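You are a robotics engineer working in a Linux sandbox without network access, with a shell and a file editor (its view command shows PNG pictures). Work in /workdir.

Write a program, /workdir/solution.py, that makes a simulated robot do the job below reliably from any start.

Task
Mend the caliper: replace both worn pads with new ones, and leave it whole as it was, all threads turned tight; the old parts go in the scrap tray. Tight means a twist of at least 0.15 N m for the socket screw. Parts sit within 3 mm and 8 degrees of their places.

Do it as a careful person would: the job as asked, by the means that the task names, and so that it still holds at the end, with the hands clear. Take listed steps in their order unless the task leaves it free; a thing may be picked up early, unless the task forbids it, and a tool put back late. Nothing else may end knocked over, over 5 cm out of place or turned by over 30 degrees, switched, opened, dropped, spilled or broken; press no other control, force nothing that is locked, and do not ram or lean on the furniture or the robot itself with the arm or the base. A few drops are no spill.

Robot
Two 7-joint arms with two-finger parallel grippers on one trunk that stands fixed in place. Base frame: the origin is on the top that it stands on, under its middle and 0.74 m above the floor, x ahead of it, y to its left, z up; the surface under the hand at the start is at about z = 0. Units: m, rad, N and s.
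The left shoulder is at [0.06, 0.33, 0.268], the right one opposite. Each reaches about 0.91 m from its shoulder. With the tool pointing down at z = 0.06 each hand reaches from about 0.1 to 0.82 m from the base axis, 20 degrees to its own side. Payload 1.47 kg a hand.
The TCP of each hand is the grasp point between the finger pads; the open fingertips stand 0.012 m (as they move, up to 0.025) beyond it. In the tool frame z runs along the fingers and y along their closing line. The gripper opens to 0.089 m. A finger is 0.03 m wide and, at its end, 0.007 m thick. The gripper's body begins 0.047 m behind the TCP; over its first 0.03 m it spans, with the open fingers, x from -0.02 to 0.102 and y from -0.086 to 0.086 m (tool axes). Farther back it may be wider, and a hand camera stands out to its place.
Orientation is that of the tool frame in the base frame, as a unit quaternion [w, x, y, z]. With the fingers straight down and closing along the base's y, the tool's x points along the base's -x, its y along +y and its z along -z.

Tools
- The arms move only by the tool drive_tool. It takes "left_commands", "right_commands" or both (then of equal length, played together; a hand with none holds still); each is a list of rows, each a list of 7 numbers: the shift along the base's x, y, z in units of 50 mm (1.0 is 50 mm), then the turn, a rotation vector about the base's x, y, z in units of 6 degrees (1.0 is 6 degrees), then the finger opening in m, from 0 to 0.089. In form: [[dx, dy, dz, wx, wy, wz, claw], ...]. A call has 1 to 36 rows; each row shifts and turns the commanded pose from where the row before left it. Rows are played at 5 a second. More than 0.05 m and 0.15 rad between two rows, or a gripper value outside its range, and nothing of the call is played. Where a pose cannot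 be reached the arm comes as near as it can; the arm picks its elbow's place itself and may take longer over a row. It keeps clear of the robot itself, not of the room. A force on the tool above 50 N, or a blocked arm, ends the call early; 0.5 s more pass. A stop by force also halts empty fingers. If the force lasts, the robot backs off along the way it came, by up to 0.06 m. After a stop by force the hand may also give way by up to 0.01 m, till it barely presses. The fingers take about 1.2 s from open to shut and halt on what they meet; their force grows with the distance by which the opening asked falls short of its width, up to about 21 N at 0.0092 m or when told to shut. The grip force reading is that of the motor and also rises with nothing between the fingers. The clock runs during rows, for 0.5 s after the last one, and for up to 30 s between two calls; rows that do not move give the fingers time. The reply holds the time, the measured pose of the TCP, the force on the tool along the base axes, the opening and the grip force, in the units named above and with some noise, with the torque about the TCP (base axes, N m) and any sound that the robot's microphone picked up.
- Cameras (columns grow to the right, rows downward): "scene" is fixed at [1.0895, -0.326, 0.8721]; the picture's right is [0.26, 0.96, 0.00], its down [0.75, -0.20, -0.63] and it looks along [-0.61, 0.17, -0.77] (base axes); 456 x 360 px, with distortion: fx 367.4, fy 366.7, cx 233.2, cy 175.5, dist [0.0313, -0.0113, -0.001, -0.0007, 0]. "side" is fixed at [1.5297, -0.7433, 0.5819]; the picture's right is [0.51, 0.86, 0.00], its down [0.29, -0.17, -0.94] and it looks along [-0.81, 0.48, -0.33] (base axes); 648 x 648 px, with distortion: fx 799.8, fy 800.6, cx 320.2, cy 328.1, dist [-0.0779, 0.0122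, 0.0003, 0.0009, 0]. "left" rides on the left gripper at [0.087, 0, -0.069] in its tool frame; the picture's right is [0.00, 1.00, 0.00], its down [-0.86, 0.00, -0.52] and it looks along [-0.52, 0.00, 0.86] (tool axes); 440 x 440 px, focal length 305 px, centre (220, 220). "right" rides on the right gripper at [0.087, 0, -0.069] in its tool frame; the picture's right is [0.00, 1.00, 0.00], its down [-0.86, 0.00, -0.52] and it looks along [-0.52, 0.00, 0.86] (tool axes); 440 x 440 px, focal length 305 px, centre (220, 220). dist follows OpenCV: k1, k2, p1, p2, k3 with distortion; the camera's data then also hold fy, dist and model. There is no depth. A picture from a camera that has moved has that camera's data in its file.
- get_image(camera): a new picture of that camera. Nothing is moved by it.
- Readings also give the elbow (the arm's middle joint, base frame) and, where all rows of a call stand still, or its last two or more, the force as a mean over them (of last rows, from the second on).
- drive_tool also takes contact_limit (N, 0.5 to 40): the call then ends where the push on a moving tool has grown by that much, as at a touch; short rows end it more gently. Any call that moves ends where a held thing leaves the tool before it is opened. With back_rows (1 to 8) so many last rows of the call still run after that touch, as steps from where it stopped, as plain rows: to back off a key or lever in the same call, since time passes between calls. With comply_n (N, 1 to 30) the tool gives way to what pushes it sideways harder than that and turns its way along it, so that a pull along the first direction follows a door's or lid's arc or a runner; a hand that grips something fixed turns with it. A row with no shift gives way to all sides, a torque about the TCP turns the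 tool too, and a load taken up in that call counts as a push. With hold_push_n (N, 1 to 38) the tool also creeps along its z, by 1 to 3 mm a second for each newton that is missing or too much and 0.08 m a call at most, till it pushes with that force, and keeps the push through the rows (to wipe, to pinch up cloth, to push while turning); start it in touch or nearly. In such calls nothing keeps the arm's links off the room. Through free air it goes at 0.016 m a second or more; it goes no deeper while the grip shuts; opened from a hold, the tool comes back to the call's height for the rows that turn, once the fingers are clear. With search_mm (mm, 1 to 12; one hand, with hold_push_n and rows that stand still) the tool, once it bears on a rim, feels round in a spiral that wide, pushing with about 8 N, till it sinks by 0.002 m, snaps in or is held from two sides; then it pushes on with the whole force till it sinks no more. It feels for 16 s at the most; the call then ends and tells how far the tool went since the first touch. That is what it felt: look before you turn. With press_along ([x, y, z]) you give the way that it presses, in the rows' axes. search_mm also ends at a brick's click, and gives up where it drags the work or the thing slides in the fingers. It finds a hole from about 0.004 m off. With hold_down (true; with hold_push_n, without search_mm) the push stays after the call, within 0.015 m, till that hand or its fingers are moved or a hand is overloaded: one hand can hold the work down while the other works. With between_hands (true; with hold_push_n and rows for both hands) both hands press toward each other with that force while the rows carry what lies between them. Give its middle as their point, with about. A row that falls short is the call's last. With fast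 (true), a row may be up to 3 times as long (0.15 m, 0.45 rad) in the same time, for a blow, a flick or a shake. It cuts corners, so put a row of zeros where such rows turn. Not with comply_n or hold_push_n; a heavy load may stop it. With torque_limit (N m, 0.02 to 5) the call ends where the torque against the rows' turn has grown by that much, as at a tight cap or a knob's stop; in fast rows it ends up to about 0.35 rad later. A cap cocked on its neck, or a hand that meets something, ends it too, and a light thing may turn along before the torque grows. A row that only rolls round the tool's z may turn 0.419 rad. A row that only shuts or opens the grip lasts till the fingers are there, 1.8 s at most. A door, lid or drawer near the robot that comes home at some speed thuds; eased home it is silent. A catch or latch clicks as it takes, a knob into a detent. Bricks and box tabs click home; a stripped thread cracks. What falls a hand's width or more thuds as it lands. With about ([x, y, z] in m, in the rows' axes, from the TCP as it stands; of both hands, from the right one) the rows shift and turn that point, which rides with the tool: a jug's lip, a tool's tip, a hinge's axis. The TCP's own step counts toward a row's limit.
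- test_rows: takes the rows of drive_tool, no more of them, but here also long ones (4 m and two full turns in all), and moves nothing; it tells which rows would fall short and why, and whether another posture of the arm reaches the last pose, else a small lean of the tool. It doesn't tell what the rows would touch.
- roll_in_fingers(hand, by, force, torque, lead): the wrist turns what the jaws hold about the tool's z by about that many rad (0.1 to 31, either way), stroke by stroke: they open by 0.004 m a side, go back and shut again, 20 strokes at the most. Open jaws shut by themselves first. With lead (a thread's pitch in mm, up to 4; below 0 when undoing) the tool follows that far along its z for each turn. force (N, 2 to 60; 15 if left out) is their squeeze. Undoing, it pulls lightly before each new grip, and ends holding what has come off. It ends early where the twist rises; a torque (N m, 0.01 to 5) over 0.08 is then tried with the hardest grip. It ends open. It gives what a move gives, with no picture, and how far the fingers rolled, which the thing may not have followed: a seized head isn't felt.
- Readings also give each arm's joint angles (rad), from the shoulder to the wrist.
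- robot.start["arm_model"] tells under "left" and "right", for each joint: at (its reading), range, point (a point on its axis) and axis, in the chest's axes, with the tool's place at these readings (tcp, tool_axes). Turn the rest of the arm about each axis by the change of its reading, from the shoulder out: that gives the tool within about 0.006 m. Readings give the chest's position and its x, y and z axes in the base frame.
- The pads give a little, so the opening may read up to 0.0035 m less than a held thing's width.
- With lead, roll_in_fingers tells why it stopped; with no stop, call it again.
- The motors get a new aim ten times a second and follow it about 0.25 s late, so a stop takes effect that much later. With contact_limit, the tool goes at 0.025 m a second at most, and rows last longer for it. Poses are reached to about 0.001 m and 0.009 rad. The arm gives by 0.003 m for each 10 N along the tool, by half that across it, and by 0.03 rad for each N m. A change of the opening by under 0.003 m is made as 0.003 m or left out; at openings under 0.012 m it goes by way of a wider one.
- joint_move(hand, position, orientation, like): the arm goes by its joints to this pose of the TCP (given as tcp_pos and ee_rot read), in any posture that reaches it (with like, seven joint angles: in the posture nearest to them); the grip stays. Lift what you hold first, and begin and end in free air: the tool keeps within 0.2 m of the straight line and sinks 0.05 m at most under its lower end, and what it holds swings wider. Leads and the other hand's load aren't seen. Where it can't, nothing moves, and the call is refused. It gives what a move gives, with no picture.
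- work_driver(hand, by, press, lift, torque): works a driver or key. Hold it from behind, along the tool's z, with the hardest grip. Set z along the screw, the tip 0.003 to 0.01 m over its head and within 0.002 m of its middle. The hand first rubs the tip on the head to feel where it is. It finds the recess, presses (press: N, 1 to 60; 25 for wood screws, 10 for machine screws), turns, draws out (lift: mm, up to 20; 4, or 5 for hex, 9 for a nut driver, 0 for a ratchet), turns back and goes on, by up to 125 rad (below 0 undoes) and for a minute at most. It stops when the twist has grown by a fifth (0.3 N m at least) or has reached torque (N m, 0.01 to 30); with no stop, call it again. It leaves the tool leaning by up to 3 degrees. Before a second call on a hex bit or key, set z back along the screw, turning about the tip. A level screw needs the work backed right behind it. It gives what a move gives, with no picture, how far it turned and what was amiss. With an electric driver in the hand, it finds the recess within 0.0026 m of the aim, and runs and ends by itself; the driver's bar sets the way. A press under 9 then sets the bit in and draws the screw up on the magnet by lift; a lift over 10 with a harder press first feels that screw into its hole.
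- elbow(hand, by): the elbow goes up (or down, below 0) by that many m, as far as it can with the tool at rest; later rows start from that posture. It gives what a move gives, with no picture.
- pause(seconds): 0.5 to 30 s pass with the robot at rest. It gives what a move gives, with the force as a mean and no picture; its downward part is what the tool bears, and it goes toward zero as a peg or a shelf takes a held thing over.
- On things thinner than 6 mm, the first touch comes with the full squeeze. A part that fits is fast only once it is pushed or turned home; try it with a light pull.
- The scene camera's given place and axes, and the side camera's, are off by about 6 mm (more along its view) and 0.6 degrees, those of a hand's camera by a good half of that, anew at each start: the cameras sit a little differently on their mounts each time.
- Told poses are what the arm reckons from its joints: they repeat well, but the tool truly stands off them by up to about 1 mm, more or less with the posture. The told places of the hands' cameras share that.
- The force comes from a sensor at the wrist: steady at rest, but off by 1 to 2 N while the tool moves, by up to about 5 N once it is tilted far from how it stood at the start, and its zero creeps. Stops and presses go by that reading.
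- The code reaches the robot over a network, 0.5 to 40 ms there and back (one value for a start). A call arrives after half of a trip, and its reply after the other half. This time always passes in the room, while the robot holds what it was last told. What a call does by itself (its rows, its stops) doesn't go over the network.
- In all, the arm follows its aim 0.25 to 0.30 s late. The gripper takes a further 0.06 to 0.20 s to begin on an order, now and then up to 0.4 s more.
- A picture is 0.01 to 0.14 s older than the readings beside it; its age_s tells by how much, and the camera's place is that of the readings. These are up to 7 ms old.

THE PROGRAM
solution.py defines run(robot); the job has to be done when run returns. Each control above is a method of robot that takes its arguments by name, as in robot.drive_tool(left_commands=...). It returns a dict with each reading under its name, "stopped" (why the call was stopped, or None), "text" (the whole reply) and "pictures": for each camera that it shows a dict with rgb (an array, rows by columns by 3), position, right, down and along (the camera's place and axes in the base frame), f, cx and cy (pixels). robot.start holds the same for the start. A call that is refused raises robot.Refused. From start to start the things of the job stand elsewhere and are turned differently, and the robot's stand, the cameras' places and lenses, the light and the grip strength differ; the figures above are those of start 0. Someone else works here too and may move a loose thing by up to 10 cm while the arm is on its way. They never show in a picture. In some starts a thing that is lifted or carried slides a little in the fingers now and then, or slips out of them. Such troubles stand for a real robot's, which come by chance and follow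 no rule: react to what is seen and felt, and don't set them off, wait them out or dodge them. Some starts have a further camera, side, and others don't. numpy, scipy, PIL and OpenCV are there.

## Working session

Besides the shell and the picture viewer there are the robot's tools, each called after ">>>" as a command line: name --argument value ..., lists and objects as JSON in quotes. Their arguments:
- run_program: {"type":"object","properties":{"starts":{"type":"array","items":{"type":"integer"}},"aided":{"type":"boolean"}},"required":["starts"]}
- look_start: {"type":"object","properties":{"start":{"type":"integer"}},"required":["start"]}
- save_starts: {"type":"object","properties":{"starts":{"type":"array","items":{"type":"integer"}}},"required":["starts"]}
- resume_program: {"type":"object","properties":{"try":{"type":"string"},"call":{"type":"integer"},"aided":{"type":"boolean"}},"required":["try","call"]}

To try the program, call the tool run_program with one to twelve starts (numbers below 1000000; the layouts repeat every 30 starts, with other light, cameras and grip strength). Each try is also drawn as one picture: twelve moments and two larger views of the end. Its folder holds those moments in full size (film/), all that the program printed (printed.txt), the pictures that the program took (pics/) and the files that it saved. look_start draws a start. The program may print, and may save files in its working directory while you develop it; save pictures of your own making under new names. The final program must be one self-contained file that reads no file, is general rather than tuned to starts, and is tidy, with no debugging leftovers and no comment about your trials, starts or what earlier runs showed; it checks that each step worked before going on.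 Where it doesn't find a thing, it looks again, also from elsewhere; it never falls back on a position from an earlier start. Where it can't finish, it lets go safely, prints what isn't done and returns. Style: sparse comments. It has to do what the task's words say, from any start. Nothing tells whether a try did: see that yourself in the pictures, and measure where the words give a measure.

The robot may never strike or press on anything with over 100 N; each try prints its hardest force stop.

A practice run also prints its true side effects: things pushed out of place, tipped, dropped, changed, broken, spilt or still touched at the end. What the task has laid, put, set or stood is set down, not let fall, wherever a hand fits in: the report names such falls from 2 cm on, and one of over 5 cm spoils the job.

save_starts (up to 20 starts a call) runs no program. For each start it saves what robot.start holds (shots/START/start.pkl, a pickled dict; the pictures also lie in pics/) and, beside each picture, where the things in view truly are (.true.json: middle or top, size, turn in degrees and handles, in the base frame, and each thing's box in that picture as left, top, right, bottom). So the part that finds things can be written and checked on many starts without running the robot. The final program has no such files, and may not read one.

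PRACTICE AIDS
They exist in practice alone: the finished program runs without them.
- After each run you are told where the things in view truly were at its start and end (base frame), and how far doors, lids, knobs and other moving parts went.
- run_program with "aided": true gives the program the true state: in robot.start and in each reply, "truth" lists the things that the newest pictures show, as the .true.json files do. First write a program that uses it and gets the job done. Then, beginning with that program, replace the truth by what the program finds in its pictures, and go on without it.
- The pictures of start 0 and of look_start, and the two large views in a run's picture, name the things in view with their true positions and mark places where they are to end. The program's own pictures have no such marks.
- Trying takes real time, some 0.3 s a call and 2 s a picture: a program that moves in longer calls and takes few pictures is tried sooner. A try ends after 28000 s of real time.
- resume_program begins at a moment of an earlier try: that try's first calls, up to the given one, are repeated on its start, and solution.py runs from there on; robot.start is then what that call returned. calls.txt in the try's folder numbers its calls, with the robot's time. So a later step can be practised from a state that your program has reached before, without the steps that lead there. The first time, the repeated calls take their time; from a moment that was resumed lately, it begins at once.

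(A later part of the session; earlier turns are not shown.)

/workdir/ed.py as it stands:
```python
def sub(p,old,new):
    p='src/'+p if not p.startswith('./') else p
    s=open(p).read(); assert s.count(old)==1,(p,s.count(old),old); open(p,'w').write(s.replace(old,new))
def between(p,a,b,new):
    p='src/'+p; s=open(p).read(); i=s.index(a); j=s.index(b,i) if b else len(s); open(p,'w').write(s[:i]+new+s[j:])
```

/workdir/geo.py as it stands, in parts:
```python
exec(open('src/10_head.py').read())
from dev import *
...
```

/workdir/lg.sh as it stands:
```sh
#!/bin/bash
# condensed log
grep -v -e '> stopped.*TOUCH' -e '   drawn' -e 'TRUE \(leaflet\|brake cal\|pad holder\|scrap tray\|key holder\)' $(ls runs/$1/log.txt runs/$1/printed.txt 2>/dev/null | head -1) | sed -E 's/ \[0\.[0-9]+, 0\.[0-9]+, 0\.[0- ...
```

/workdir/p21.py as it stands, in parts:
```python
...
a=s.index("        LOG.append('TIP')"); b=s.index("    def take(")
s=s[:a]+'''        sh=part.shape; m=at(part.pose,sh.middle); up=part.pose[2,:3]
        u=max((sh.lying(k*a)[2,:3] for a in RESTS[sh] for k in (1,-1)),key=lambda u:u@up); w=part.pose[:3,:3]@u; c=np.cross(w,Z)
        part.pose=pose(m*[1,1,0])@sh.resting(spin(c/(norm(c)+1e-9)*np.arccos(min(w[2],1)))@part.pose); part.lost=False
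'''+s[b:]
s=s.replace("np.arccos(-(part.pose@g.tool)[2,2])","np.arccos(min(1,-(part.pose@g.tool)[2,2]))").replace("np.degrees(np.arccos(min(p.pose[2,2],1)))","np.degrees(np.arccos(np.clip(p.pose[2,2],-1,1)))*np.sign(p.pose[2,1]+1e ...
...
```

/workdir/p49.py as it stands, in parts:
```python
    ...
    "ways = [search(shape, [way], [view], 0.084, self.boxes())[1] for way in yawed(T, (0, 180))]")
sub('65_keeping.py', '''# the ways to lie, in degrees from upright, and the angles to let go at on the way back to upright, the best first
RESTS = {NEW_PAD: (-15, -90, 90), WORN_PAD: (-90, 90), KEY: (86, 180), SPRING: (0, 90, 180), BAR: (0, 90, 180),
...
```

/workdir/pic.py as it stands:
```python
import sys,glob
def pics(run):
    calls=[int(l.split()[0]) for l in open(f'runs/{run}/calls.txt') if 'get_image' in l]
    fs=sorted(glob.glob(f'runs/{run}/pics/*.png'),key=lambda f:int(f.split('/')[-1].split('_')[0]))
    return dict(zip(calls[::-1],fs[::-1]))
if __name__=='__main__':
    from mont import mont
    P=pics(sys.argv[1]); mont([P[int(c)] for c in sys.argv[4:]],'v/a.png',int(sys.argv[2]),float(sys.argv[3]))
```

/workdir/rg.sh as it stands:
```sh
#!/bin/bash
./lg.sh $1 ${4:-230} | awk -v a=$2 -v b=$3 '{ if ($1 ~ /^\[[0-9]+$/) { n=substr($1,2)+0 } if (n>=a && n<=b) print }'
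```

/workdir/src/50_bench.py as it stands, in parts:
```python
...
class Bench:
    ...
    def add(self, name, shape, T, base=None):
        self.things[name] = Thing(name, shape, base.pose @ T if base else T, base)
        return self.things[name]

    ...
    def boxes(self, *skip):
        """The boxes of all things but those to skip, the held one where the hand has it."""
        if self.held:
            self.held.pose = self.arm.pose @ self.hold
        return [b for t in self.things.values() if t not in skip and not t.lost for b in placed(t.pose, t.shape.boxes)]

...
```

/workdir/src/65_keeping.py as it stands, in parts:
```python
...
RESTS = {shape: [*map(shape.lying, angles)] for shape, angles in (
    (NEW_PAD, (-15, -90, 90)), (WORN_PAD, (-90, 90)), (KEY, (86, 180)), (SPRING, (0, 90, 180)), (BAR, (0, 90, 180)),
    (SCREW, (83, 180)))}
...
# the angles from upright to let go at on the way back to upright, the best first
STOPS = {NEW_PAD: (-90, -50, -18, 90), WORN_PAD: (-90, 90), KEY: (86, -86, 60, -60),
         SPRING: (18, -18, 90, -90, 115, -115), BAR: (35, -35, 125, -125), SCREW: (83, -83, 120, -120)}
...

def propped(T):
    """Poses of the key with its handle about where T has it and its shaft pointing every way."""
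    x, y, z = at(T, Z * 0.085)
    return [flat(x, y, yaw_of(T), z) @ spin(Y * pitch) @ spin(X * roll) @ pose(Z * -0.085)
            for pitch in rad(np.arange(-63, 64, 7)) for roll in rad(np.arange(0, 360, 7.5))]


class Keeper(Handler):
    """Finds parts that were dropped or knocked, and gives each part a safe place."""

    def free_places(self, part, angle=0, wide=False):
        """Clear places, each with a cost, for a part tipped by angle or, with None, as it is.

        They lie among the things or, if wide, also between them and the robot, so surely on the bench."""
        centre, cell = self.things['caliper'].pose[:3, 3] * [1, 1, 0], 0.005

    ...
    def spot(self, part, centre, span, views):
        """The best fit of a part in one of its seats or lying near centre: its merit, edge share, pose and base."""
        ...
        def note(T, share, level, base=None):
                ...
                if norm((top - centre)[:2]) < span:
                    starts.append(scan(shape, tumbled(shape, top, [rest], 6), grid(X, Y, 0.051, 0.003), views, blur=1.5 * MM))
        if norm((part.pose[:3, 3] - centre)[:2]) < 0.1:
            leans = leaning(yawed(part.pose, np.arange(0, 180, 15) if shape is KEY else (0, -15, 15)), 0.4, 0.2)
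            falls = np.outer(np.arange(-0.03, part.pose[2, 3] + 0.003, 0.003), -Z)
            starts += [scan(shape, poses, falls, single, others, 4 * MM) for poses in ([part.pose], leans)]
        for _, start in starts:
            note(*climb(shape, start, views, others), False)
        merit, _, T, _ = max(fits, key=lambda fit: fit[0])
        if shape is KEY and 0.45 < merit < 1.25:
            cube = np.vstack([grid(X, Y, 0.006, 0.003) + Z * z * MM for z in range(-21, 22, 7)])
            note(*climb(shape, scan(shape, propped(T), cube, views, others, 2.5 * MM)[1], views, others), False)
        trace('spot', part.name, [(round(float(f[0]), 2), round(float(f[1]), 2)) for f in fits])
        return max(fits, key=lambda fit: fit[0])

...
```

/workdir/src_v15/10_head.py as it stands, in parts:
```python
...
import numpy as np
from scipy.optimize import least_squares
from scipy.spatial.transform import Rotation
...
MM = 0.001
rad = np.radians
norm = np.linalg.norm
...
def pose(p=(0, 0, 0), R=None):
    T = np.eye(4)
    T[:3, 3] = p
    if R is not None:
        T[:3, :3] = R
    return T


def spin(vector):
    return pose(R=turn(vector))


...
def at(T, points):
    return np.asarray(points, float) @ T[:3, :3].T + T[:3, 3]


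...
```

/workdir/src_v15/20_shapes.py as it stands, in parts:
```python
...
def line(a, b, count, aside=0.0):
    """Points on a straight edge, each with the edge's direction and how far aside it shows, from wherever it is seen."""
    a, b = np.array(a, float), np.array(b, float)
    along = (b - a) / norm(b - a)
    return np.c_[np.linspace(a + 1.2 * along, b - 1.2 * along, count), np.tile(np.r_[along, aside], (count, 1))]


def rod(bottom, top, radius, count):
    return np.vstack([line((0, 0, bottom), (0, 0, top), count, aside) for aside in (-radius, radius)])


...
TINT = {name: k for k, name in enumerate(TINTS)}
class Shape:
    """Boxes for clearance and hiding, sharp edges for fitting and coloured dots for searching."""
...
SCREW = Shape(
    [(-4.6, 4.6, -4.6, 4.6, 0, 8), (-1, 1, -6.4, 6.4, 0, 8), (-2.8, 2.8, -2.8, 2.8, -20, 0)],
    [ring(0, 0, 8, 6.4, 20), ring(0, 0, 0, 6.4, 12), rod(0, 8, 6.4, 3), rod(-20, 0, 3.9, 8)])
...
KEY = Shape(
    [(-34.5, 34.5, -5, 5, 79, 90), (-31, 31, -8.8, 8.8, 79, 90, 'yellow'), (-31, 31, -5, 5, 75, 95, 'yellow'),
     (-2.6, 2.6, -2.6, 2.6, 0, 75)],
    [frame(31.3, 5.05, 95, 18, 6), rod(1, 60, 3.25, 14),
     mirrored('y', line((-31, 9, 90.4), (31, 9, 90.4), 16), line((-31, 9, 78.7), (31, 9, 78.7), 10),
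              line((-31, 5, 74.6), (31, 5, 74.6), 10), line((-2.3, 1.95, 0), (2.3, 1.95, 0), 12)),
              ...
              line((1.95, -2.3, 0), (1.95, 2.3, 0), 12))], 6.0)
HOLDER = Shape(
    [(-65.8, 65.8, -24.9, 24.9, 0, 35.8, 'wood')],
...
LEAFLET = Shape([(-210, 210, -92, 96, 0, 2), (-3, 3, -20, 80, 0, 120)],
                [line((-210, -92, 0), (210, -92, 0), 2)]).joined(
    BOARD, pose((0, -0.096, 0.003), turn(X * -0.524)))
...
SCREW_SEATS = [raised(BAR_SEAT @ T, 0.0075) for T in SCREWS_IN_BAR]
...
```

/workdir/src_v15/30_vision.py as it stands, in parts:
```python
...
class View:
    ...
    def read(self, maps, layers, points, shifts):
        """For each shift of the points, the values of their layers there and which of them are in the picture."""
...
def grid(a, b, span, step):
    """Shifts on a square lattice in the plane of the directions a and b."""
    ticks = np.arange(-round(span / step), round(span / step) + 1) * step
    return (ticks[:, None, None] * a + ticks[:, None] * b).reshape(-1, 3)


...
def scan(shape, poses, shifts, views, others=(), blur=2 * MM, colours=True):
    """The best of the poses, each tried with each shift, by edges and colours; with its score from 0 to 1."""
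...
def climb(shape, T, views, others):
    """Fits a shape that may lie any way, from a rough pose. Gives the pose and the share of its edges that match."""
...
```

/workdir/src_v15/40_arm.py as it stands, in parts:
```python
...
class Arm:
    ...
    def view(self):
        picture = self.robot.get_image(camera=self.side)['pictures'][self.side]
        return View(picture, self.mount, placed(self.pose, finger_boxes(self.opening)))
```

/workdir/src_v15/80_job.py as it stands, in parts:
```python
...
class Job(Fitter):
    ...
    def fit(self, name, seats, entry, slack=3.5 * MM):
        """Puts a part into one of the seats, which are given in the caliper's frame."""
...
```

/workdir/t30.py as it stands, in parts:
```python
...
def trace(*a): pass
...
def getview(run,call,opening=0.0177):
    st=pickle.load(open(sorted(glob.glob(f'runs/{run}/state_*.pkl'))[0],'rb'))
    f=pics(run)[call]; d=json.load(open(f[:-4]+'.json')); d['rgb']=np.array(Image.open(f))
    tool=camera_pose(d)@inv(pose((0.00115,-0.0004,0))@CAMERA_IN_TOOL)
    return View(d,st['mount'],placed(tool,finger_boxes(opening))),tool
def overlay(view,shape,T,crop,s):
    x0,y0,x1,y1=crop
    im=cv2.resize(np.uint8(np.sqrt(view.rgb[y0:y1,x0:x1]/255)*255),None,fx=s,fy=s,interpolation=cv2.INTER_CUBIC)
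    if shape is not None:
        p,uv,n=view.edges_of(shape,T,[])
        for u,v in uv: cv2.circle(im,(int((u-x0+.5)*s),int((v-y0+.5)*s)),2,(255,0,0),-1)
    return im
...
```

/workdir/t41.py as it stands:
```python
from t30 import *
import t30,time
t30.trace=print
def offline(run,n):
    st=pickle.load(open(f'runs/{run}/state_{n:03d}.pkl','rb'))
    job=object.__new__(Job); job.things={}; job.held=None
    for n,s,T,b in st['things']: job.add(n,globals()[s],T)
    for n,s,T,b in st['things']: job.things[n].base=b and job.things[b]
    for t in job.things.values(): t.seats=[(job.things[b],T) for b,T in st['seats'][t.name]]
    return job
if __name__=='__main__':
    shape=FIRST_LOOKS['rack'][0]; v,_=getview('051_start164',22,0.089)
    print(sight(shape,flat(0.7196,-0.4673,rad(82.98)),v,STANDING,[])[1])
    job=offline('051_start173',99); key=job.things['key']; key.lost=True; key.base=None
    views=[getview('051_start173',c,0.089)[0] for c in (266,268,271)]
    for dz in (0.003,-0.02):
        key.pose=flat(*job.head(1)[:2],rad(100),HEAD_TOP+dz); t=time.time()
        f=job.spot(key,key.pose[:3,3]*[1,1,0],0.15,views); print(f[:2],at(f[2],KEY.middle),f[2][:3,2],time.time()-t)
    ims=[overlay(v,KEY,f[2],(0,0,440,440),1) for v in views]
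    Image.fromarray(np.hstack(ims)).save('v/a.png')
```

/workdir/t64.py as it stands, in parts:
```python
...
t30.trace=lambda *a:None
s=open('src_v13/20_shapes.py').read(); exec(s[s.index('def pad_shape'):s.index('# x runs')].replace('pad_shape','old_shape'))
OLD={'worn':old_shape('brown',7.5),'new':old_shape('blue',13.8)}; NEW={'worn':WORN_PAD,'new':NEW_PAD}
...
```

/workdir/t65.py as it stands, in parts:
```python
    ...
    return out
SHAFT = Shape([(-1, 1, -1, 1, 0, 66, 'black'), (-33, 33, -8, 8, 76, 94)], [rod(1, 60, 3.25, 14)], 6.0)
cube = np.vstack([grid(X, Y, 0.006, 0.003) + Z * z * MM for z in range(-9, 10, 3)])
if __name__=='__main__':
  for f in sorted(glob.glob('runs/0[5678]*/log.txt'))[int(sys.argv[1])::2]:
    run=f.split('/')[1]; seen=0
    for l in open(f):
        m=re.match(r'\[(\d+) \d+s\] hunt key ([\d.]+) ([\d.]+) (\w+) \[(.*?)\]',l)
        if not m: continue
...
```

```bash
cd /workdir && cat > p50.py <<'EOF'
from ed import *
sub('10_head.py', "from scipy.optimize", "from scipy.ndimage import label\nfrom scipy.optimize")
sub('20_shapes.py', "HOLDER = Shape(", "SHAFT = Shape([(-1, 1, -1, 1, 0, 66, 'black'), (-33, 33, -8, 8, 76, 94)], [rod(1, 60, 3.25, 14)], 6.0)\nHOLDER = Shape(")
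sub('65_keeping.py', "(KEY, (86, 180))", "(KEY, (90, 180))")
sub('65_keeping.py', "KEY: (86, -86, 60, -60)", "KEY: (88, -88, 60, -60)")
between('65_keeping.py', "def propped(T):", "class Keeper", '''def propped(centre, span, views, others):
    """Yields rough poses of the key, however it lies: its handle where all views show yellow, its shaft on a dark line."""
    ticks = np.arange(-span, span, 0.003)
    cells = centre + np.stack(np.meshgrid(ticks, ticks, np.arange(0.002, 0.24, 0.003)), -1)
    votes = [view.read(view.tint_maps, TINT['yellow'], cells.reshape(-1, 3), np.zeros((1, 3))) for view in views]
    yellow = np.sum([(values > 128) & inside for values, inside in votes], 0).reshape(cells.shape[:3])
    blobs, _ = label(yellow >= max(yellow.max(), 2))
    cube = np.vstack([grid(X, Y, 0.006, 0.003) + Z * z * MM for z in range(-9, 10, 3)])
    for blob in (cells[blobs == k + 1] for k in np.argsort(-np.bincount(blobs.flat)[1:])[:3]):
        if len(blob) > 30:
            axes = np.linalg.eigh(np.cov(blob.T))[1][:, ::-1]
            handle = pose(blob.mean(0), axes * np.linalg.det(axes))
            poses = [handle @ spin(X * roll) @ spin(Y * lean) @ pose(Z * -0.085)
                     for roll in rad(np.arange(0, 360, 6)) for lean in rad(np.arange(-18, 19, 6))]
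            _, T = scan(SHAFT, [T for T in poses if T[2, 3] > -0.012], cube, views, others)
            yield scan(KEY, [T @ spin(Z * twist) for twist in rad(np.arange(0, 180, 8))], cube, views, others)[1]


''')
between('65_keeping.py', "        merit, _, T, _ = max(fits, key=lambda fit: fit[0])\n", "        trace('spot'", '''        for start in propped(centre, span + 0.045, views, others) if shape is KEY and views else ():
            note(*climb(shape, start, views, others), False)
''')
EOF
python3 p50.py && cat > t66.py <<'EOF'
from t41 import *
import t30,re
t30.trace=lambda *a:None
np.set_printoptions(precision=3,suppress=True,linewidth=200)
for f in sorted(glob.glob('runs/0[5678]*/log.txt'))[int(sys.argv[1])::2]:
    run=f.split('/')[1]; seen=0
    for l in open(f):
        m=re.match(r'\[(\d+) \d+s\] hunt key ([\d.]+) ([\d.]+) (\w+) \[(.*?)\]',l)
        if not m: continue
        n=int(m[1]); S=[int(x[x.index('state_')+6:-4]) for x in glob.glob(f'runs/{run}/state_*.pkl')]
        if not S or seen>1: continue
        seen+=1
        try: job=offline(run,max([x for x in S if x<n] or [min(S)]))
        except Exception as e: continue
        key=job.things['key']; key.lost=True
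        views=[getview(run,c,0.089)[0] for c in sorted(c for c in pics(run) if c<=n)[-3:]]
        mid=np.array(m[5].split(),float); t=time.time(); others=job.boxes(); res=[]
        for T in propped(mid*[1,1,0],0.13,views,others):
            T,share=climb(KEY,T,views,others)
            res.append((share+scan(KEY,[T],np.zeros((1,3)),views,others,MM)[0],share,T))
        b=max(res,key=lambda r:r[0]) if res else (0,0,np.eye(4))
        key.pose=pose(mid+[0.02,0.03,0.1]); g=job.spot(key,mid*[1,1,0],0.084,views)
        print(run[:3]+run[9:],n,m[2][:4],'|',np.round(b[:2],2),(at(b[2],KEY.middle)-mid)*1000//1,b[2][2,:3].round(2),'|',np.round(g[:2],2),(at(g[2],KEY.middle)-mid)*1000//1,g[2][2,:3].round(2),round(time.time()-t),flush=True)
EOF
(python3 t66.py 0 > o1.txt 2>&1 & python3 t66.py 1 > o2.txt 2>&1; wait); cat o1.txt o2.txt | sort | sed 's/  */ /g' | cut -c1-150
```

```text
051173 401 0.16 | [0 0] [-712. 381. 16.] [0. 0. 1.] | [0.67 0.65] [33. 41. 62.] [-0.51 -0.17 0.84] 7
051179 1073 1.51 | [1.65 0.86] [0. 0. 1.] [ 0.02 -1. -0. ] | [1.64 0.84] [0. 0. 1.] [-0. 1. 0.] 7
051179 439 1.35 | [1.53 0.77] [-1. 0. 2.] [-0.01 -1. -0. ] | [1.53 0.78] [-1. 0. 2.] [0. 1. 0.] 6
061197 116 1.62 | [1.63 0.78] [0. 0. 1.] [-0. 0. -1.] | [1.62 0.78] [ 0. 0. -1.] [ 0. 0. -1.] 9
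061197 151 1.30 | [1.56 0.77] [0. 0. 2.] [-0.01 -1. -0.01] | [1.52 0.73] [0. 0. 2.] [ 0. 1. -0.] 6
070212 145 1.44 | [1.66 0.86] [-1. -1. 0.] [-0.01 0.94 -0.33] | [1.46 0.85] [-1. -1. 0.] [-0.01 0.94 -0.33] 6
070212 180 1.55 | [1.34 0.62] [ 0. -1. 4.] [ 0.47 -0.88 0.08] | [1.68 0.88] [ 0. -1. 1.] [0. 1. 0.] 6
071224 223 0.73 | [1.66 0.85] [ 18. 5. -44.] [ 0.65 -0. 0.76] | [1.45 0.85] [ 18. 5. -44.] [ 0.65 -0. 0.76] 9
071224 235 0.76 | [1.49 0.73] [ 30. -32. -4.] [-0.64 -0.02 0.77] | [1.34 0.79] [ 29. -32. -4.] [-0.63 -0.03 0.77] 10
071226 377 0 | [1.65 0.87] [ -30. 8. -153.] [ 0.12 -0.99 0.02] | [1.53 0.79] [ -30. 8. -156.] [0. 1. 0.] 11
071226 385 0 | [1.63 0.87] [ -29. 8. -153.] [ 0.14 -0.99 0.04] | [1.42 0.86] [ -29. 8. -153.] [ 0.13 -0.99 0.04] 9
071239 514 0.05 | [0.91 0.35] [ 0. 43. 31.] [-0.37 0.9 0.22] | [1.5 0.68] [3. 5. 2.] [0.01 0.05 1. ] 9
071239 520 0.05 | [0 0] [-465. 536. -7.] [0. 0. 1.] | [1.51 0.77] [2. 3. 0.] [-0. 0.06 1. ] 8
071245 183 1.43 | [1.58 0.79] [-1. -1. 1.] [0. 1. 0.] | [1.59 0.8 ] [-1. -1. 1.] [0. 1. 0.] 6
071245 290 1.34 | [1.58 0.87] [ 0. -1. 2.] [-0. 1. 0.] | [1.57 0.87] [ 0. -1. 2.] [0. 1. 0.] 8
075234 175 1.26 | [1.55 0.81] [ 0. -1. 1.] [0.11 0.99 0. ] | [1.33 0.62] [-1. 0. -2.] [-0. 1. 0.] 7
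075234 199 1.37 | [1.47 0.72] [-1. -1. 1.] [ 0.17 0.99 -0.01] | [1.55 0.79] [-1. -1. 1.] [0. 1. 0.] 7
075238 501 1.59 | [1.6 0.73] [0. 0. 0.] [-0. 0. -1.] | [1.61 0.73] [-1. -1. 0.] [-0. 0. -1.] 11
076254 270 1.40 | [1.61 0.83] [-1. -1. 0.] [ 0.01 -1. -0.05] | [1.39 0.82] [-1. -1. 0.] [ 0.01 -1. -0.05] 8
078256 438 1.51 | [1.47 0.72] [ 0. 0. -2.] [-0.02 1. 0.06] | [1.56 0.78] [-1. -1. 1.] [ 0. 1. -0.] 12
078256 464 1.51 | [1.63 0.84] [-1. -1. 1.] [ 0. -1. -0.] | [1.62 0.83] [-1. -1. 1.] [-0. 1. 0.] 11
078258 385 1.29 | [1.3 0.58] [-1. 0. 2.] [-0.43 -0.9 0.05] | [1.37 0.63] [-1. 0. 1.] [-0. 1. 0.] 7
081257 521 0.56 | [1.32 0.66] [-46. 76. 20.] [-0.95 0.08 -0.3 ] | [0.43 0.33] [-12. -90. -39.] [-0. 1. 0.] 11
081257 537 0.73 | [1.45 0.77] [ 4. -14. 14.] [-0.92 -0. 0.4 ] | [1.4 0.73] [ 4. -14. 14.] [-0.93 0. 0.38] 8
081265 49 1.51 | [1.66 0.85] [ 0. -1. 1.] [ 0. -1. 0.01] | [1.66 0.85] [ 0. -1. 1.] [-0. 1. 0.01] 9
081265 562 1.45 | [1.69 0.87] [-1. -1. 1.] [ 0.01 1. -0.02] | [1.65 0.83] [-1. -1. 1.] [-0. 1. -0.] 7
081266 114 1.75 | [1.73 0.84] [ 0. 0. -1.] [ 0. -0. -1.] | [1.73 0.84] [0. 0. 0.] [-0. 0. -1.] 10
081266 54 1.42 | [1.64 0.87] [0. 0. 2.] [-0.01 1. -0. ] | [1.63 0.86] [0. 0. 2.] [0. 1. 0.] 7
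081267 47 1.44 | [1.54 0.73] [ 0. -1. 0.] [-0.23 0.97 0.02] | [1.45 0.84] [-1. -1. -1.] [-0.17 0.99 0.01] 8
081267 83 1.45 | [1.61 0.8 ] [ 0. -1. 2.] [ 0.01 1. -0.01] | [1.61 0.81] [ 0. -1. 2.] [ 0. 1. -0.] 8
081268 393 1.53 | [1.69 0.87] [-1. -1. 1.] [-0.01 1. 0. ] | [1.69 0.87] [-1. -1. 1.] [0. 1. 0.] 8
081268 53 1.29 | [1.63 0.84] [-1. 0. 1.] [-0. -1. -0.] | [1.65 0.86] [-1. 0. 1.] [ 0. 1. -0.] 7
081270 411 1.51 | [1.28 0.54] [-1. -1. 2.] [-0.04 0.03 -1. ] | [1.5 0.69] [0. 0. 0.] [-0. 0. -1.] 7
081270 448 1.66 | [1.44 0.69] [ 9. 5. -70.] [0.32 0.01 0.95] | [1.66 0.78] [ 0. 0. -1.] [-0. -0. -1.] 14
081271 59 0.64 | [1.59 0.85] [12. 35. 13.] [0.76 0.53 0.39] | [1.37 0.85] [12. 35. 14.] [0.76 0.52 0.39] 15
081271 74 0.68 | [1.62 0.89] [-1. 46. -9.] [-0.77 -0.51 0.38] | [1.06 0.58] [-1. 45. -9.] [-0.93 0. 0.37] 9
081272 54 1.34 | [1.62 0.82] [-1. 0. 1.] [ 0. -1. -0.01] | [1.61 0.81] [-1. 0. 1.] [ 0. 1. -0.] 9
081277 448 1.40 | [1.65 0.81] [ 0. -1. 1.] [ 0.01 -1. -0. ] | [1.66 0.82] [ 0. -1. 1.] [-0. 1. -0.] 8
081277 486 1.51 | [1.29 0.55] [ 0. -1. 5.] [0.61 0.78 0.11] | [1.69 0.87] [0. 0. 1.] [0. 1. 0.] 8
```

```bash
cd /workdir && ./rg.sh 081_start264 660 702 200 | grep -e hunt -e spot -e TROUBLE -e survey | head -8; ./rg.sh 081_start267 800 855 200 | grep -e hunt -e spot -e TROUBLE -e survey| head -8; cat > t67.py <<'EOF'
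from t41 import *
ims=[]
for run,n in (('081_start264',700),('081_start267',853),('081_start271',74)):
    S=[int(x[x.index('state_')+6:-4]) for x in glob.glob(f'runs/{run}/state_*.pkl')]
    job=offline(run,max(x for x in S if x<n))
    cs=sorted(c for c in pics(run) if c<=n)[-3:]; print(cs)
    views=[getview(run,c,0.089)[0] for c in cs]
    ims.append(np.hstack([overlay(v,LEAFLET,job.things['leaflet'].pose,(0,0,440,440),1) for v in views]))
Image.fromarray(np.vstack(ims)).save('v/a.png')
EOF
python3 t67.py
```

```text
[686 1324s] TROUBLE the screw 1 is not in the bar
[694 1336s] spot screw 1 [(0.0, 0.0), (0.46, 0.2), (0.61, 0.39), (0.79, 0.56), (0.96, 0.61), (0.87, 0.64), (0.96, 0.69)]
[700 1348s] spot screw 1 [(0.0, 0.0), (0.5, 0.23), (0.91, 0.57), (0.98, 0.61), (0.6, 0.43), (0.91, 0.66), (0.75, 0.53), (1.31, 0.82), (0.42, 0.51)]
[700 1348s] hunt screw 1 1.3106 0.8235 None [0.3277 0.4467 0.0846] [[0.08, -0.08, -0.99], [0.69, 0.73, -0.0], [0.72, -0.68, 0.11]]
[700 1348s] TROUBLE no grip suits the screw 1
[701 1353s] TROUBLE no grip suits the screw 1
[702 1355s] TROUBLE no grip suits the screw 1
[702 1355s] TROUBLE no grip suits the screw 1
[821 1519s] TROUBLE the screw 2 is not in the bar
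[829 1532s] spot screw 2 [(0.0, 0.0), (0.46, 0.24), (0.76, 0.43), (0.62, 0.45), (1.03, 0.66), (0.87, 0.65), (0.74, 0.53)]
[835 1542s] spot screw 2 [(0.0, 0.0), (1.2, 0.7), (1.02, 0.54), (1.06, 0.73)]
[835 1542s] hunt screw 2 1.1993 0.7025 None [ 0.357 -0.314 0.0045] [[-0.02, 0.12, -0.99], [-0.99, -0.16, -0.0], [-0.16, 0.98, 0.12]]
[841 1550s] spot screw 2 [(0.0, 0.0), (0.67, 0.4), (0.47, 0.44), (0.66, 0.46), (0.23, 0.21)]
[847 1560s] spot screw 2 [(0.0, 0.0), (1.01, 0.65), (0.7, 0.56), (0.96, 0.62)]
[853 1571s] spot screw 2 [(0.0, 0.0), (1.27, 0.72), (1.09, 0.59), (1.17, 0.79)]
[853 1571s] hunt screw 2 1.2676 0.7226 None [ 0.3572 -0.3138 0.0047] [[-0.02, 0.12, -0.99], [-0.99, -0.15, -0.0], [-0.15, 0.98, 0.12]]
[696, 698, 700]
[849, 851, 853]
[69, 73, 74]
```

View /workdir/v/a.png

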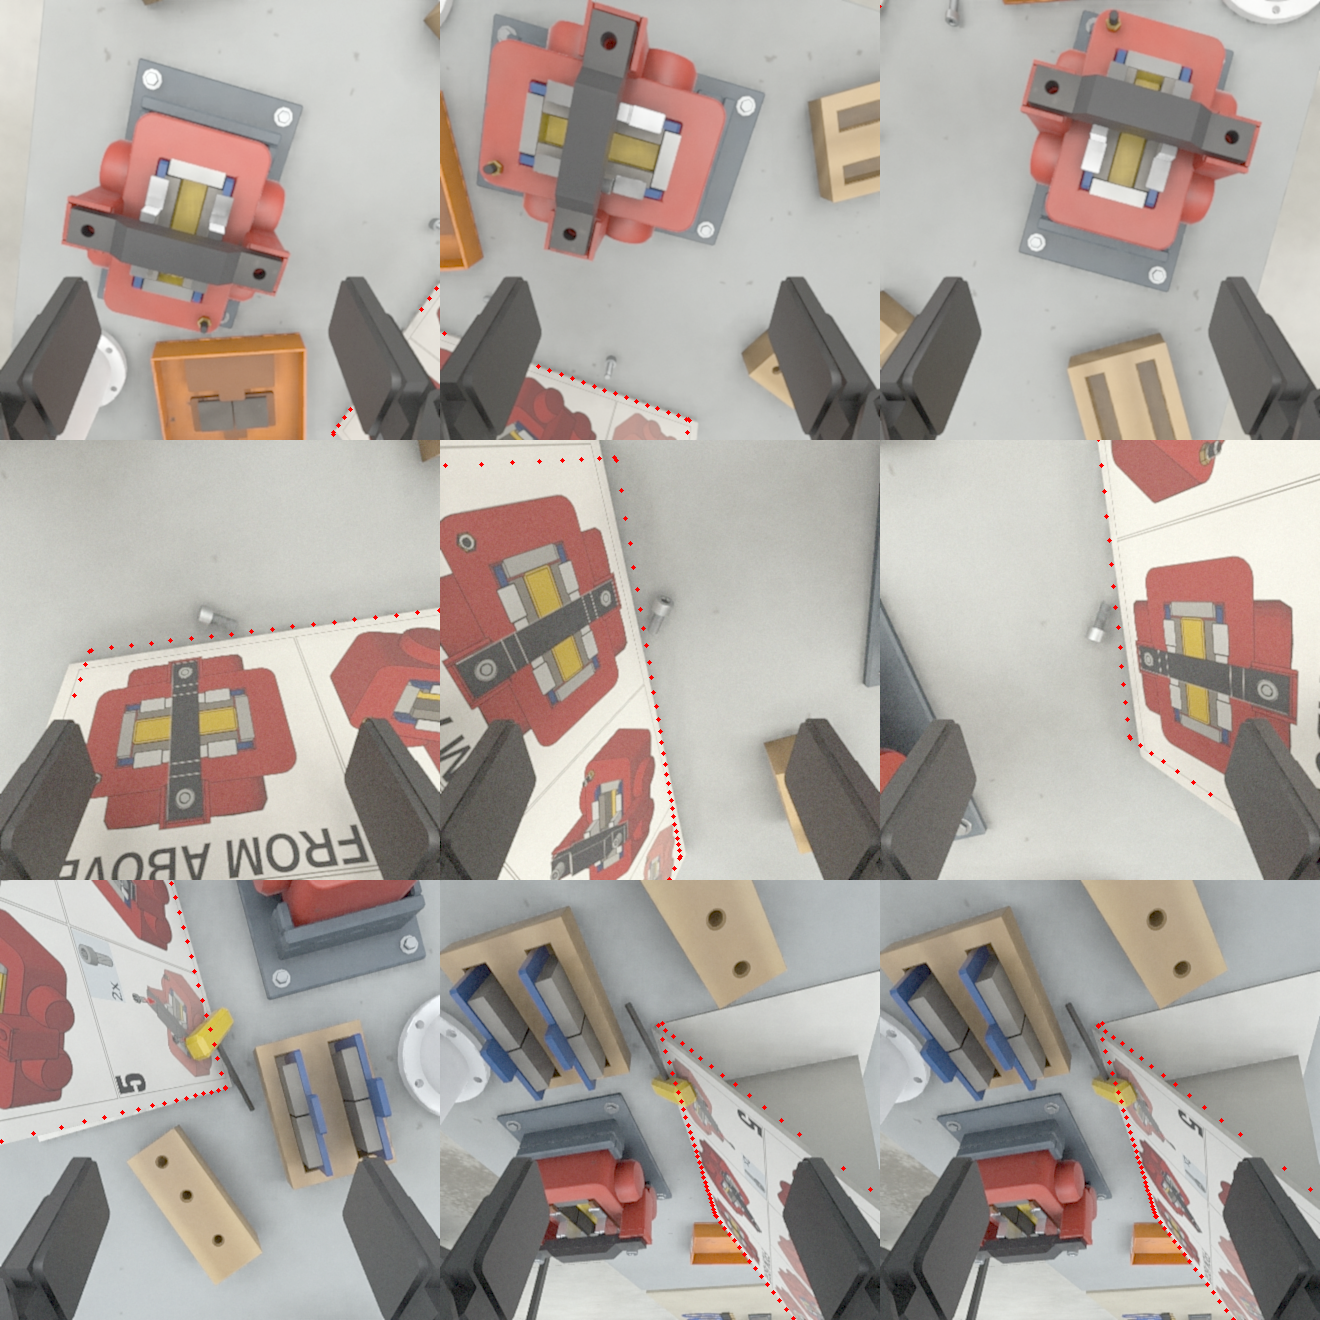

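```bash
cd /workdir && grep -l "no grip suits" runs/0[5-8]*/log.txt | while read f; do echo $f $(grep -m1 "no grip suits" $f) $(grep -c "ALL DONE" $(dirname $f)/printed.txt); done; ./rg.sh 081_start263 370 470 220 | grep -e hunt -e spot -e TROUBLE -e survey -e FORCED| head -30; python3 -c "
from pic import pics
print(sorted(c for c in pics('081_start263') if 370<c<470))"
```

```text
runs/068_start210/log.txt [257 489s] TROUBLE no grip suits the worn pad 2 0
runs/077_start241/log.txt [804 1426s] TROUBLE no grip suits the screw 2 0
runs/081_start263/log.txt [466 866s] TROUBLE no grip suits the spring 1 0
runs/081_start264/log.txt [700 1348s] TROUBLE no grip suits the screw 1 0
runs/081_start267/log.txt [853 1571s] TROUBLE no grip suits the screw 2 0
runs/081_start271/log.txt [145 305s] TROUBLE no grip suits the key 0
[373 696s] FORCED DROP spring 1 [ 0.5674 -0.1582 0.1872]
[374 698s] TROUBLE the spring 1 has slipped out of the fingers
[382 711s] spot spring 1 [(0.0, 0.0), (0.79, 0.41), (0.76, 0.38), (0.57, 0.32), (0.78, 0.53), (0.75, 0.49)]
[388 722s] spot spring 1 [(0.0, 0.0), (0.8, 0.37), (0.82, 0.38), (0.69, 0.37), (0.68, 0.46), (0.79, 0.44), (0.83, 0.58), (0.58, 0.3), (0.66, 0.4), (0.43, 0.33)]
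[388 722s] hunt spring 1 0.8292 0.5792 None [ 0.5768 -0.1261 0.0927] [[-0.71, 0.7, -0.0], [0.0, 0.0, 1.0], [0.7, 0.71, -0.0]]
[394 733s] spot spring 1 [(0.0, 0.0), (0.83, 0.47), (0.83, 0.47), (0.47, 0.31), (0.85, 0.51), (0.73, 0.51), (0.11, 0.13), (0.71, 0.37)]
[400 744s] spot spring 1 [(0.0, 0.0), (0.51, 0.25), (0.39, 0.31), (0.6, 0.29), (0.53, 0.41), (0.62, 0.43)]
[400 744s] hunt spring 1 0.6242 0.4327 None [ 0.4169 -0.3683 0.0214] [[0.63, -0.77, 0.0], [-0.77, -0.63, -0.0], [0.0, -0.0, -1.0]]
[406 754s] spot spring 1 [(0.0, 0.0), (0.62, 0.47), (0.43, 0.22), (0.71, 0.48)]
[412 766s] spot spring 1 [(0.0, 0.0), (0.85, 0.39), (0.9, 0.45), (0.62, 0.33), (0.73, 0.38), (0.53, 0.41), (0.63, 0.32), (0.91, 0.65)]
[418 777s] spot spring 1 [(0.0, 0.0), (0.89, 0.37), (0.91, 0.39), (0.35, 0.18), (0.8, 0.49), (0.29, 0.12), (0.3, 0.13), (0.87, 0.56)]
[418 777s] hunt spring 1 0.9063 0.3889 caliper [ 0.5819 -0.1259 0.0996] [[-0.71, 0.71, -0.0], [-0.7, -0.71, 0.1], [0.07, 0.07, 1.0]]
[424 787s] spot spring 1 [(0.0, 0.0), (0.88, 0.44), (0.85, 0.42), (0.64, 0.37), (0.48, 0.34), (0.73, 0.41), (0.48, 0.39), (0.63, 0.32), (0.76, 0.53), (0.66, 0.44), (0.62, 0.41), (0.62, 0.41)]
[430 798s] spot spring 1 [(0.0, 0.0), (0.77, 0.34), (0.77, 0.33), (0.87, 0.58), (0.91, 0.61), (0.95, 0.53), (0.6, 0.31), (0.64, 0.4), (0.79, 0.52)]
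[430 798s] hunt spring 1 0.9491 0.5269 None [ 0.5713 -0.048 0.0064] [[0.71, -0.7, 0.0], [-0.0, 0.0, 1.0], [-0.7, -0.71, -0.0]]
[436 810s] spot spring 1 [(0.0, 0.0), (0.25, 0.22), (0.68, 0.37), (0.57, 0.46), (0.6, 0.47)]
[442 823s] spot spring 1 [(0.0, 0.0), (0.58, 0.26), (0.39, 0.26), (0.36, 0.22), (1.0, 0.68), (0.77, 0.38), (0.49, 0.34), (0.7, 0.45), (0.24, 0.16)]
[448 834s] spot spring 1 [(0.0, 0.0), (0.92, 0.54), (0.51, 0.39), (0.53, 0.21), (0.74, 0.45), (0.83, 0.42), (0.44, 0.27)]
[448 834s] hunt spring 1 0.9249 0.5376 None [0.2527 0.0412 0.0093] [[0.63, 0.78, -0.0], [-0.78, 0.63, 0.0], [0.0, -0.0, 1.0]]
[454 845s] spot spring 1 [(0.0, 0.0), (0.27, 0.13), (0.65, 0.46), (0.3, 0.14), (0.37, 0.19), (0.56, 0.38)]
[460 856s] spot spring 1 [(0.0, 0.0), (0.46, 0.29), (0.35, 0.3), (0.36, 0.18), (0.5, 0.37), (0.57, 0.33), (0.58, 0.41), (0.49, 0.35), (0.87, 0.59)]
[466 866s] spot spring 1 [(0.0, 0.0), (0.8, 0.41), (0.8, 0.41), (0.36, 0.19), (0.76, 0.56), (0.37, 0.16), (0.32, 0.14), (0.63, 0.44)]
[466 866s] hunt spring 1 0.8009 0.4134 caliper [ 0.5836 -0.1263 0.0989] [[-0.71, 0.71, 0.0], [-0.7, -0.71, -0.06], [-0.04, -0.04, 1.0]]
[466 866s] TROUBLE no grip suits the spring 1
[467 874s] TROUBLE no grip suits the spring 1
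[467 874s] TROUBLE no grip suits the spring 1
[467 874s] TROUBLE no grip suits the spring 1
[467 874s] TROUBLE no grip suits the spring 1
[378, 380, 382, 384, 386, 388, 390, 392, 394, 396, 398, 400, 402, 404, 406, 408, 410, 412, 414, 416, 418, 420, 422, 424, 426, 428, 430, 432, 434, 436, 438, 440, 442, 444, 446, 448, 450, 452, 454, 456, 458, 460, 462, 464, 466, 468, 469]
```

```bash
cd /workdir && python3 pic.py 081_start263 3 1 378 380 382 384 386 388
```

```text
(no output)
```

View /workdir/v/a.png

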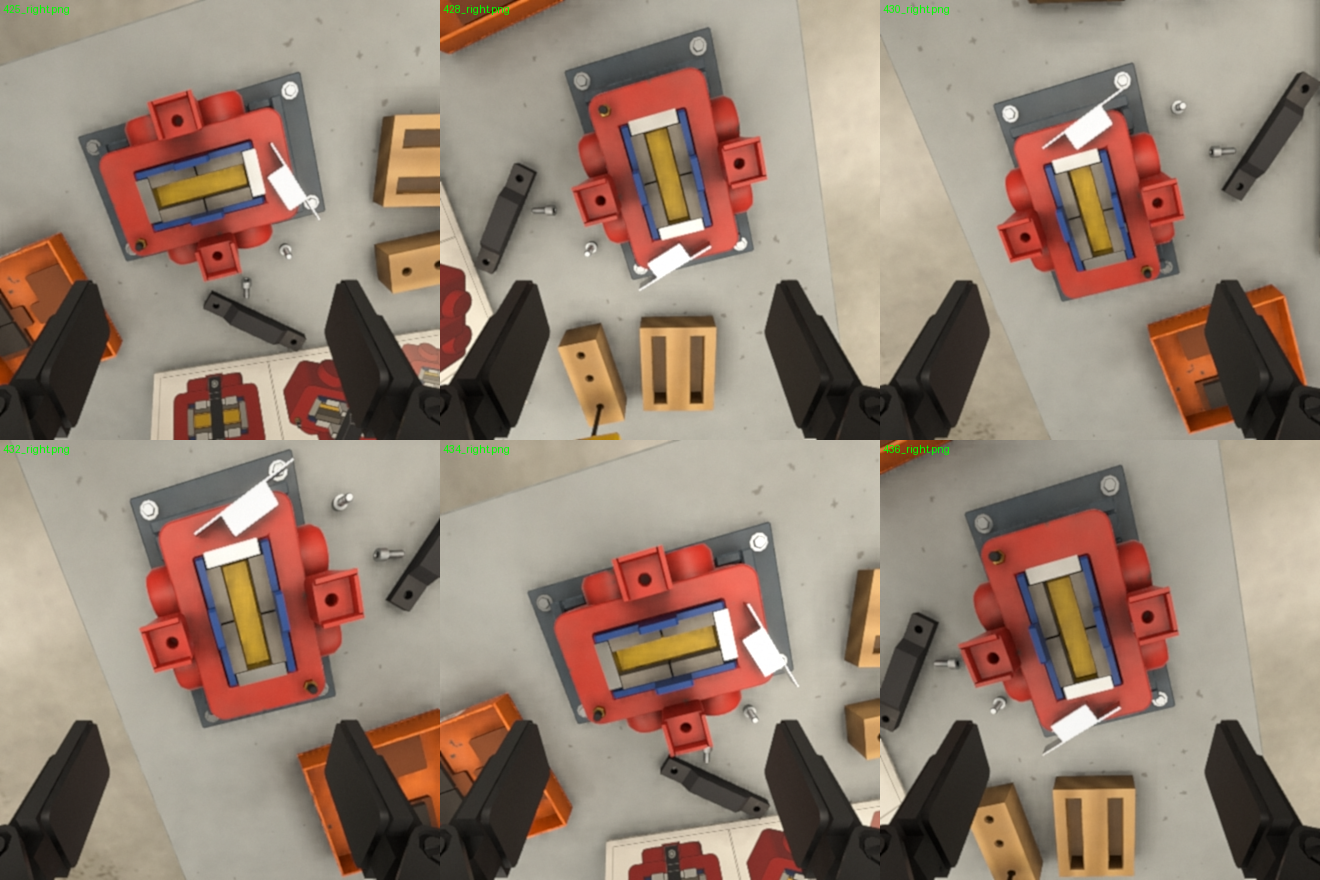

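```bash
cd /workdir && cp -r src src_v16 && cat > t68.py <<'EOF'
from t41 import *
import t30,re
t30.trace=lambda *a:None
np.set_printoptions(precision=3,suppress=True,linewidth=200)
cases=[]
for f in sorted(glob.glob('runs/0[5678]*/log.txt')):
    run=f.split('/')[1]; seen=[]
    for l in open(f):
        m=re.match(r'\[(\d+) \d+s\] hunt ((?:%s)(?: \d)?) ([\d.]+) ([\d.]+) (\w+) \[(.*?)\]'%sys.argv[2],l)
        if not m or float(m[4])<0.6: continue
        mid=np.array(m[6].split(),float)
        if len(seen)>1 or any(norm(mid-o)<0.02 for o in seen): continue
        seen.append(mid); cases.append((run,int(m[1]),m[2],m[3][:4],mid))
if 'spring' in sys.argv[2]: cases+=[('081_start263',n,'spring 1','-',np.array([0.604,-0.206,0.091])) for n in (388,418)]
for run,n,name,merit,mid in cases[int(sys.argv[1])::2]:
    S=[int(x[x.index('state_')+6:-4]) for x in glob.glob(f'runs/{run}/state_*.pkl')]
    try: job=offline(run,max([x for x in S if x<n] or [min(S)]))
    except Exception as e: continue
    if name not in job.things: job.add(name,SCREW,SCREW_SEATS[int(name[-1])-1],job.things['caliper'])
    part=job.things[name]; part.lost=True; cs=sorted(c for c in pics(run) if c<=n); out=[]; t=time.time()
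    for calls,span,off in ((cs[-6:-3],0.15,0.04),(cs[-3:],0.084,0.011)):
        views=[getview(run,c,0.089)[0] for c in calls]
        part.pose=pose(mid+[0.02,0.03,0.1]); g=job.spot(part,(mid+off)*[1,1,0],span,views)
        out+=['|',np.round(g[:2],2),int(norm(at(g[2],part.shape.middle)-mid)*1000)]
    print(run[:3]+run[9:],n,name,merit,mid[2],*out,'|',round(time.time()-t),flush=True)
EOF
cat > both.sh <<'EOF'
#!/bin/bash
(python3 $1 0 "$2" > o1.txt 2>&1 & python3 $1 1 "$2" > o2.txt 2>&1; wait); cat o1.txt o2.txt | sort | sed 's/  */ /g' | cut -c1-150
EOF
chmod +x both.sh; export OMP_NUM_THREADS=1; ./both.sh t68.py 'spring|screw' > m1.txt; cat m1.txt
```

```text
070221 255 spring 2 1.40 0.0071 | [1.34 0.83] 0 | [1.4 0.72] 0 | 4
070222 222 spring 1 1.54 0.0063 | [1.45 0.83] 0 | [1.54 0.83] 0 | 4
070222 254 spring 1 1.59 0.009 | [1.5 0.91] 0 | [1.6 0.88] 0 | 4
071229 217 spring 2 1.47 0.0067 | [1.39 0.8 ] 0 | [1.47 0.83] 0 | 4
071229 251 spring 2 1.53 0.0088 | [1.47 0.87] 0 | [1.54 0.85] 0 | 4
075234 540 spring 1 1.37 0.0073 | [1.2 0.71] 0 | [1.3 0.66] 0 | 6
075234 585 spring 1 1.40 0.0072 | [1.24 0.69] 0 | [1.39 0.66] 0 | 6
075254 602 spring 1 1.50 0.0094 | [1.5 0.84] 0 | [1.52 0.78] 0 | 4
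075254 636 spring 1 1.42 0.0066 | [1.29 0.7 ] 0 | [1.43 0.72] 0 | 4
075299 475 spring 2 1.42 0.0069 | [1.3 0.74] 0 | [1.5 0.76] 0 | 5
076299 515 spring 2 1.64 0.0082 | [1.52 0.87] 0 | [1.65 0.91] 0 | 4
077241 512 screw 1 1.03 0.0202 | [0.87 0.57] 126 | [0.83 0.54] 7 | 4
077241 524 screw 1 1.31 0.0048 | [1.17 0.65] 13 | [1.34 0.79] 0 | 3
081257 228 spring 1 1.23 0.0068 | [1.22 0.79] 212 | [1.2 0.72] 114 | 8
081257 264 spring 1 1.19 0.0987 | [0.85 0.43] 1 | [1.18 0.6 ] 0 | 9
081263 210 spring 2 1.26 0.0071 | [1.29 0.76] 0 | [1.25 0.63] 0 | 5
081263 241 spring 2 1.33 0.0063 | [1.08 0.64] 0 | [1.34 0.73] 0 | 6
081263 388 spring 1 - 0.091 | [1.02 0.68] 80 | [0.81 0.56] 84 | 6
081263 418 spring 1 - 0.091 | [0.94 0.63] 86 | [0.89 0.37] 83 | 6
081264 700 screw 1 1.31 0.0846 | [0.95 0.64] 62 | [1.28 0.82] 30 | 4
081265 460 spring 1 1.53 0.0087 | [1.41 0.85] 1 | [1.51 0.82] 0 | 4
081266 728 spring 2 1.49 0.0062 | [1.43 0.87] 1 | [1.55 0.87] 0 | 4
081267 670 screw 1 1.29 0.0045 | [0.98 0.62] 0 | [1.28 0.75] 0 | 3
081267 703 screw 1 1.31 0.005 | [1.12 0.7 ] 0 | [1.33 0.77] 0 | 3
081270 312 spring 1 1.31 0.1037 | [0.91 0.58] 41 | [1.28 0.8 ] 0 | 7
081273 214 spring 2 1.53 0.009 | [1.48 0.85] 0 | [1.53 0.85] 0 | 4
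081273 397 spring 2 1.36 0.0912 | [0.96 0.57] 197 | [0.75 0.51] 74 | 7
081277 210 spring 2 1.48 0.0066 | [1.38 0.84] 0 | [1.46 0.81] 0 | 4
081277 252 spring 2 1.44 0.0087 | [1.51 0.86] 0 | [1.44 0.79] 0 | 4
```

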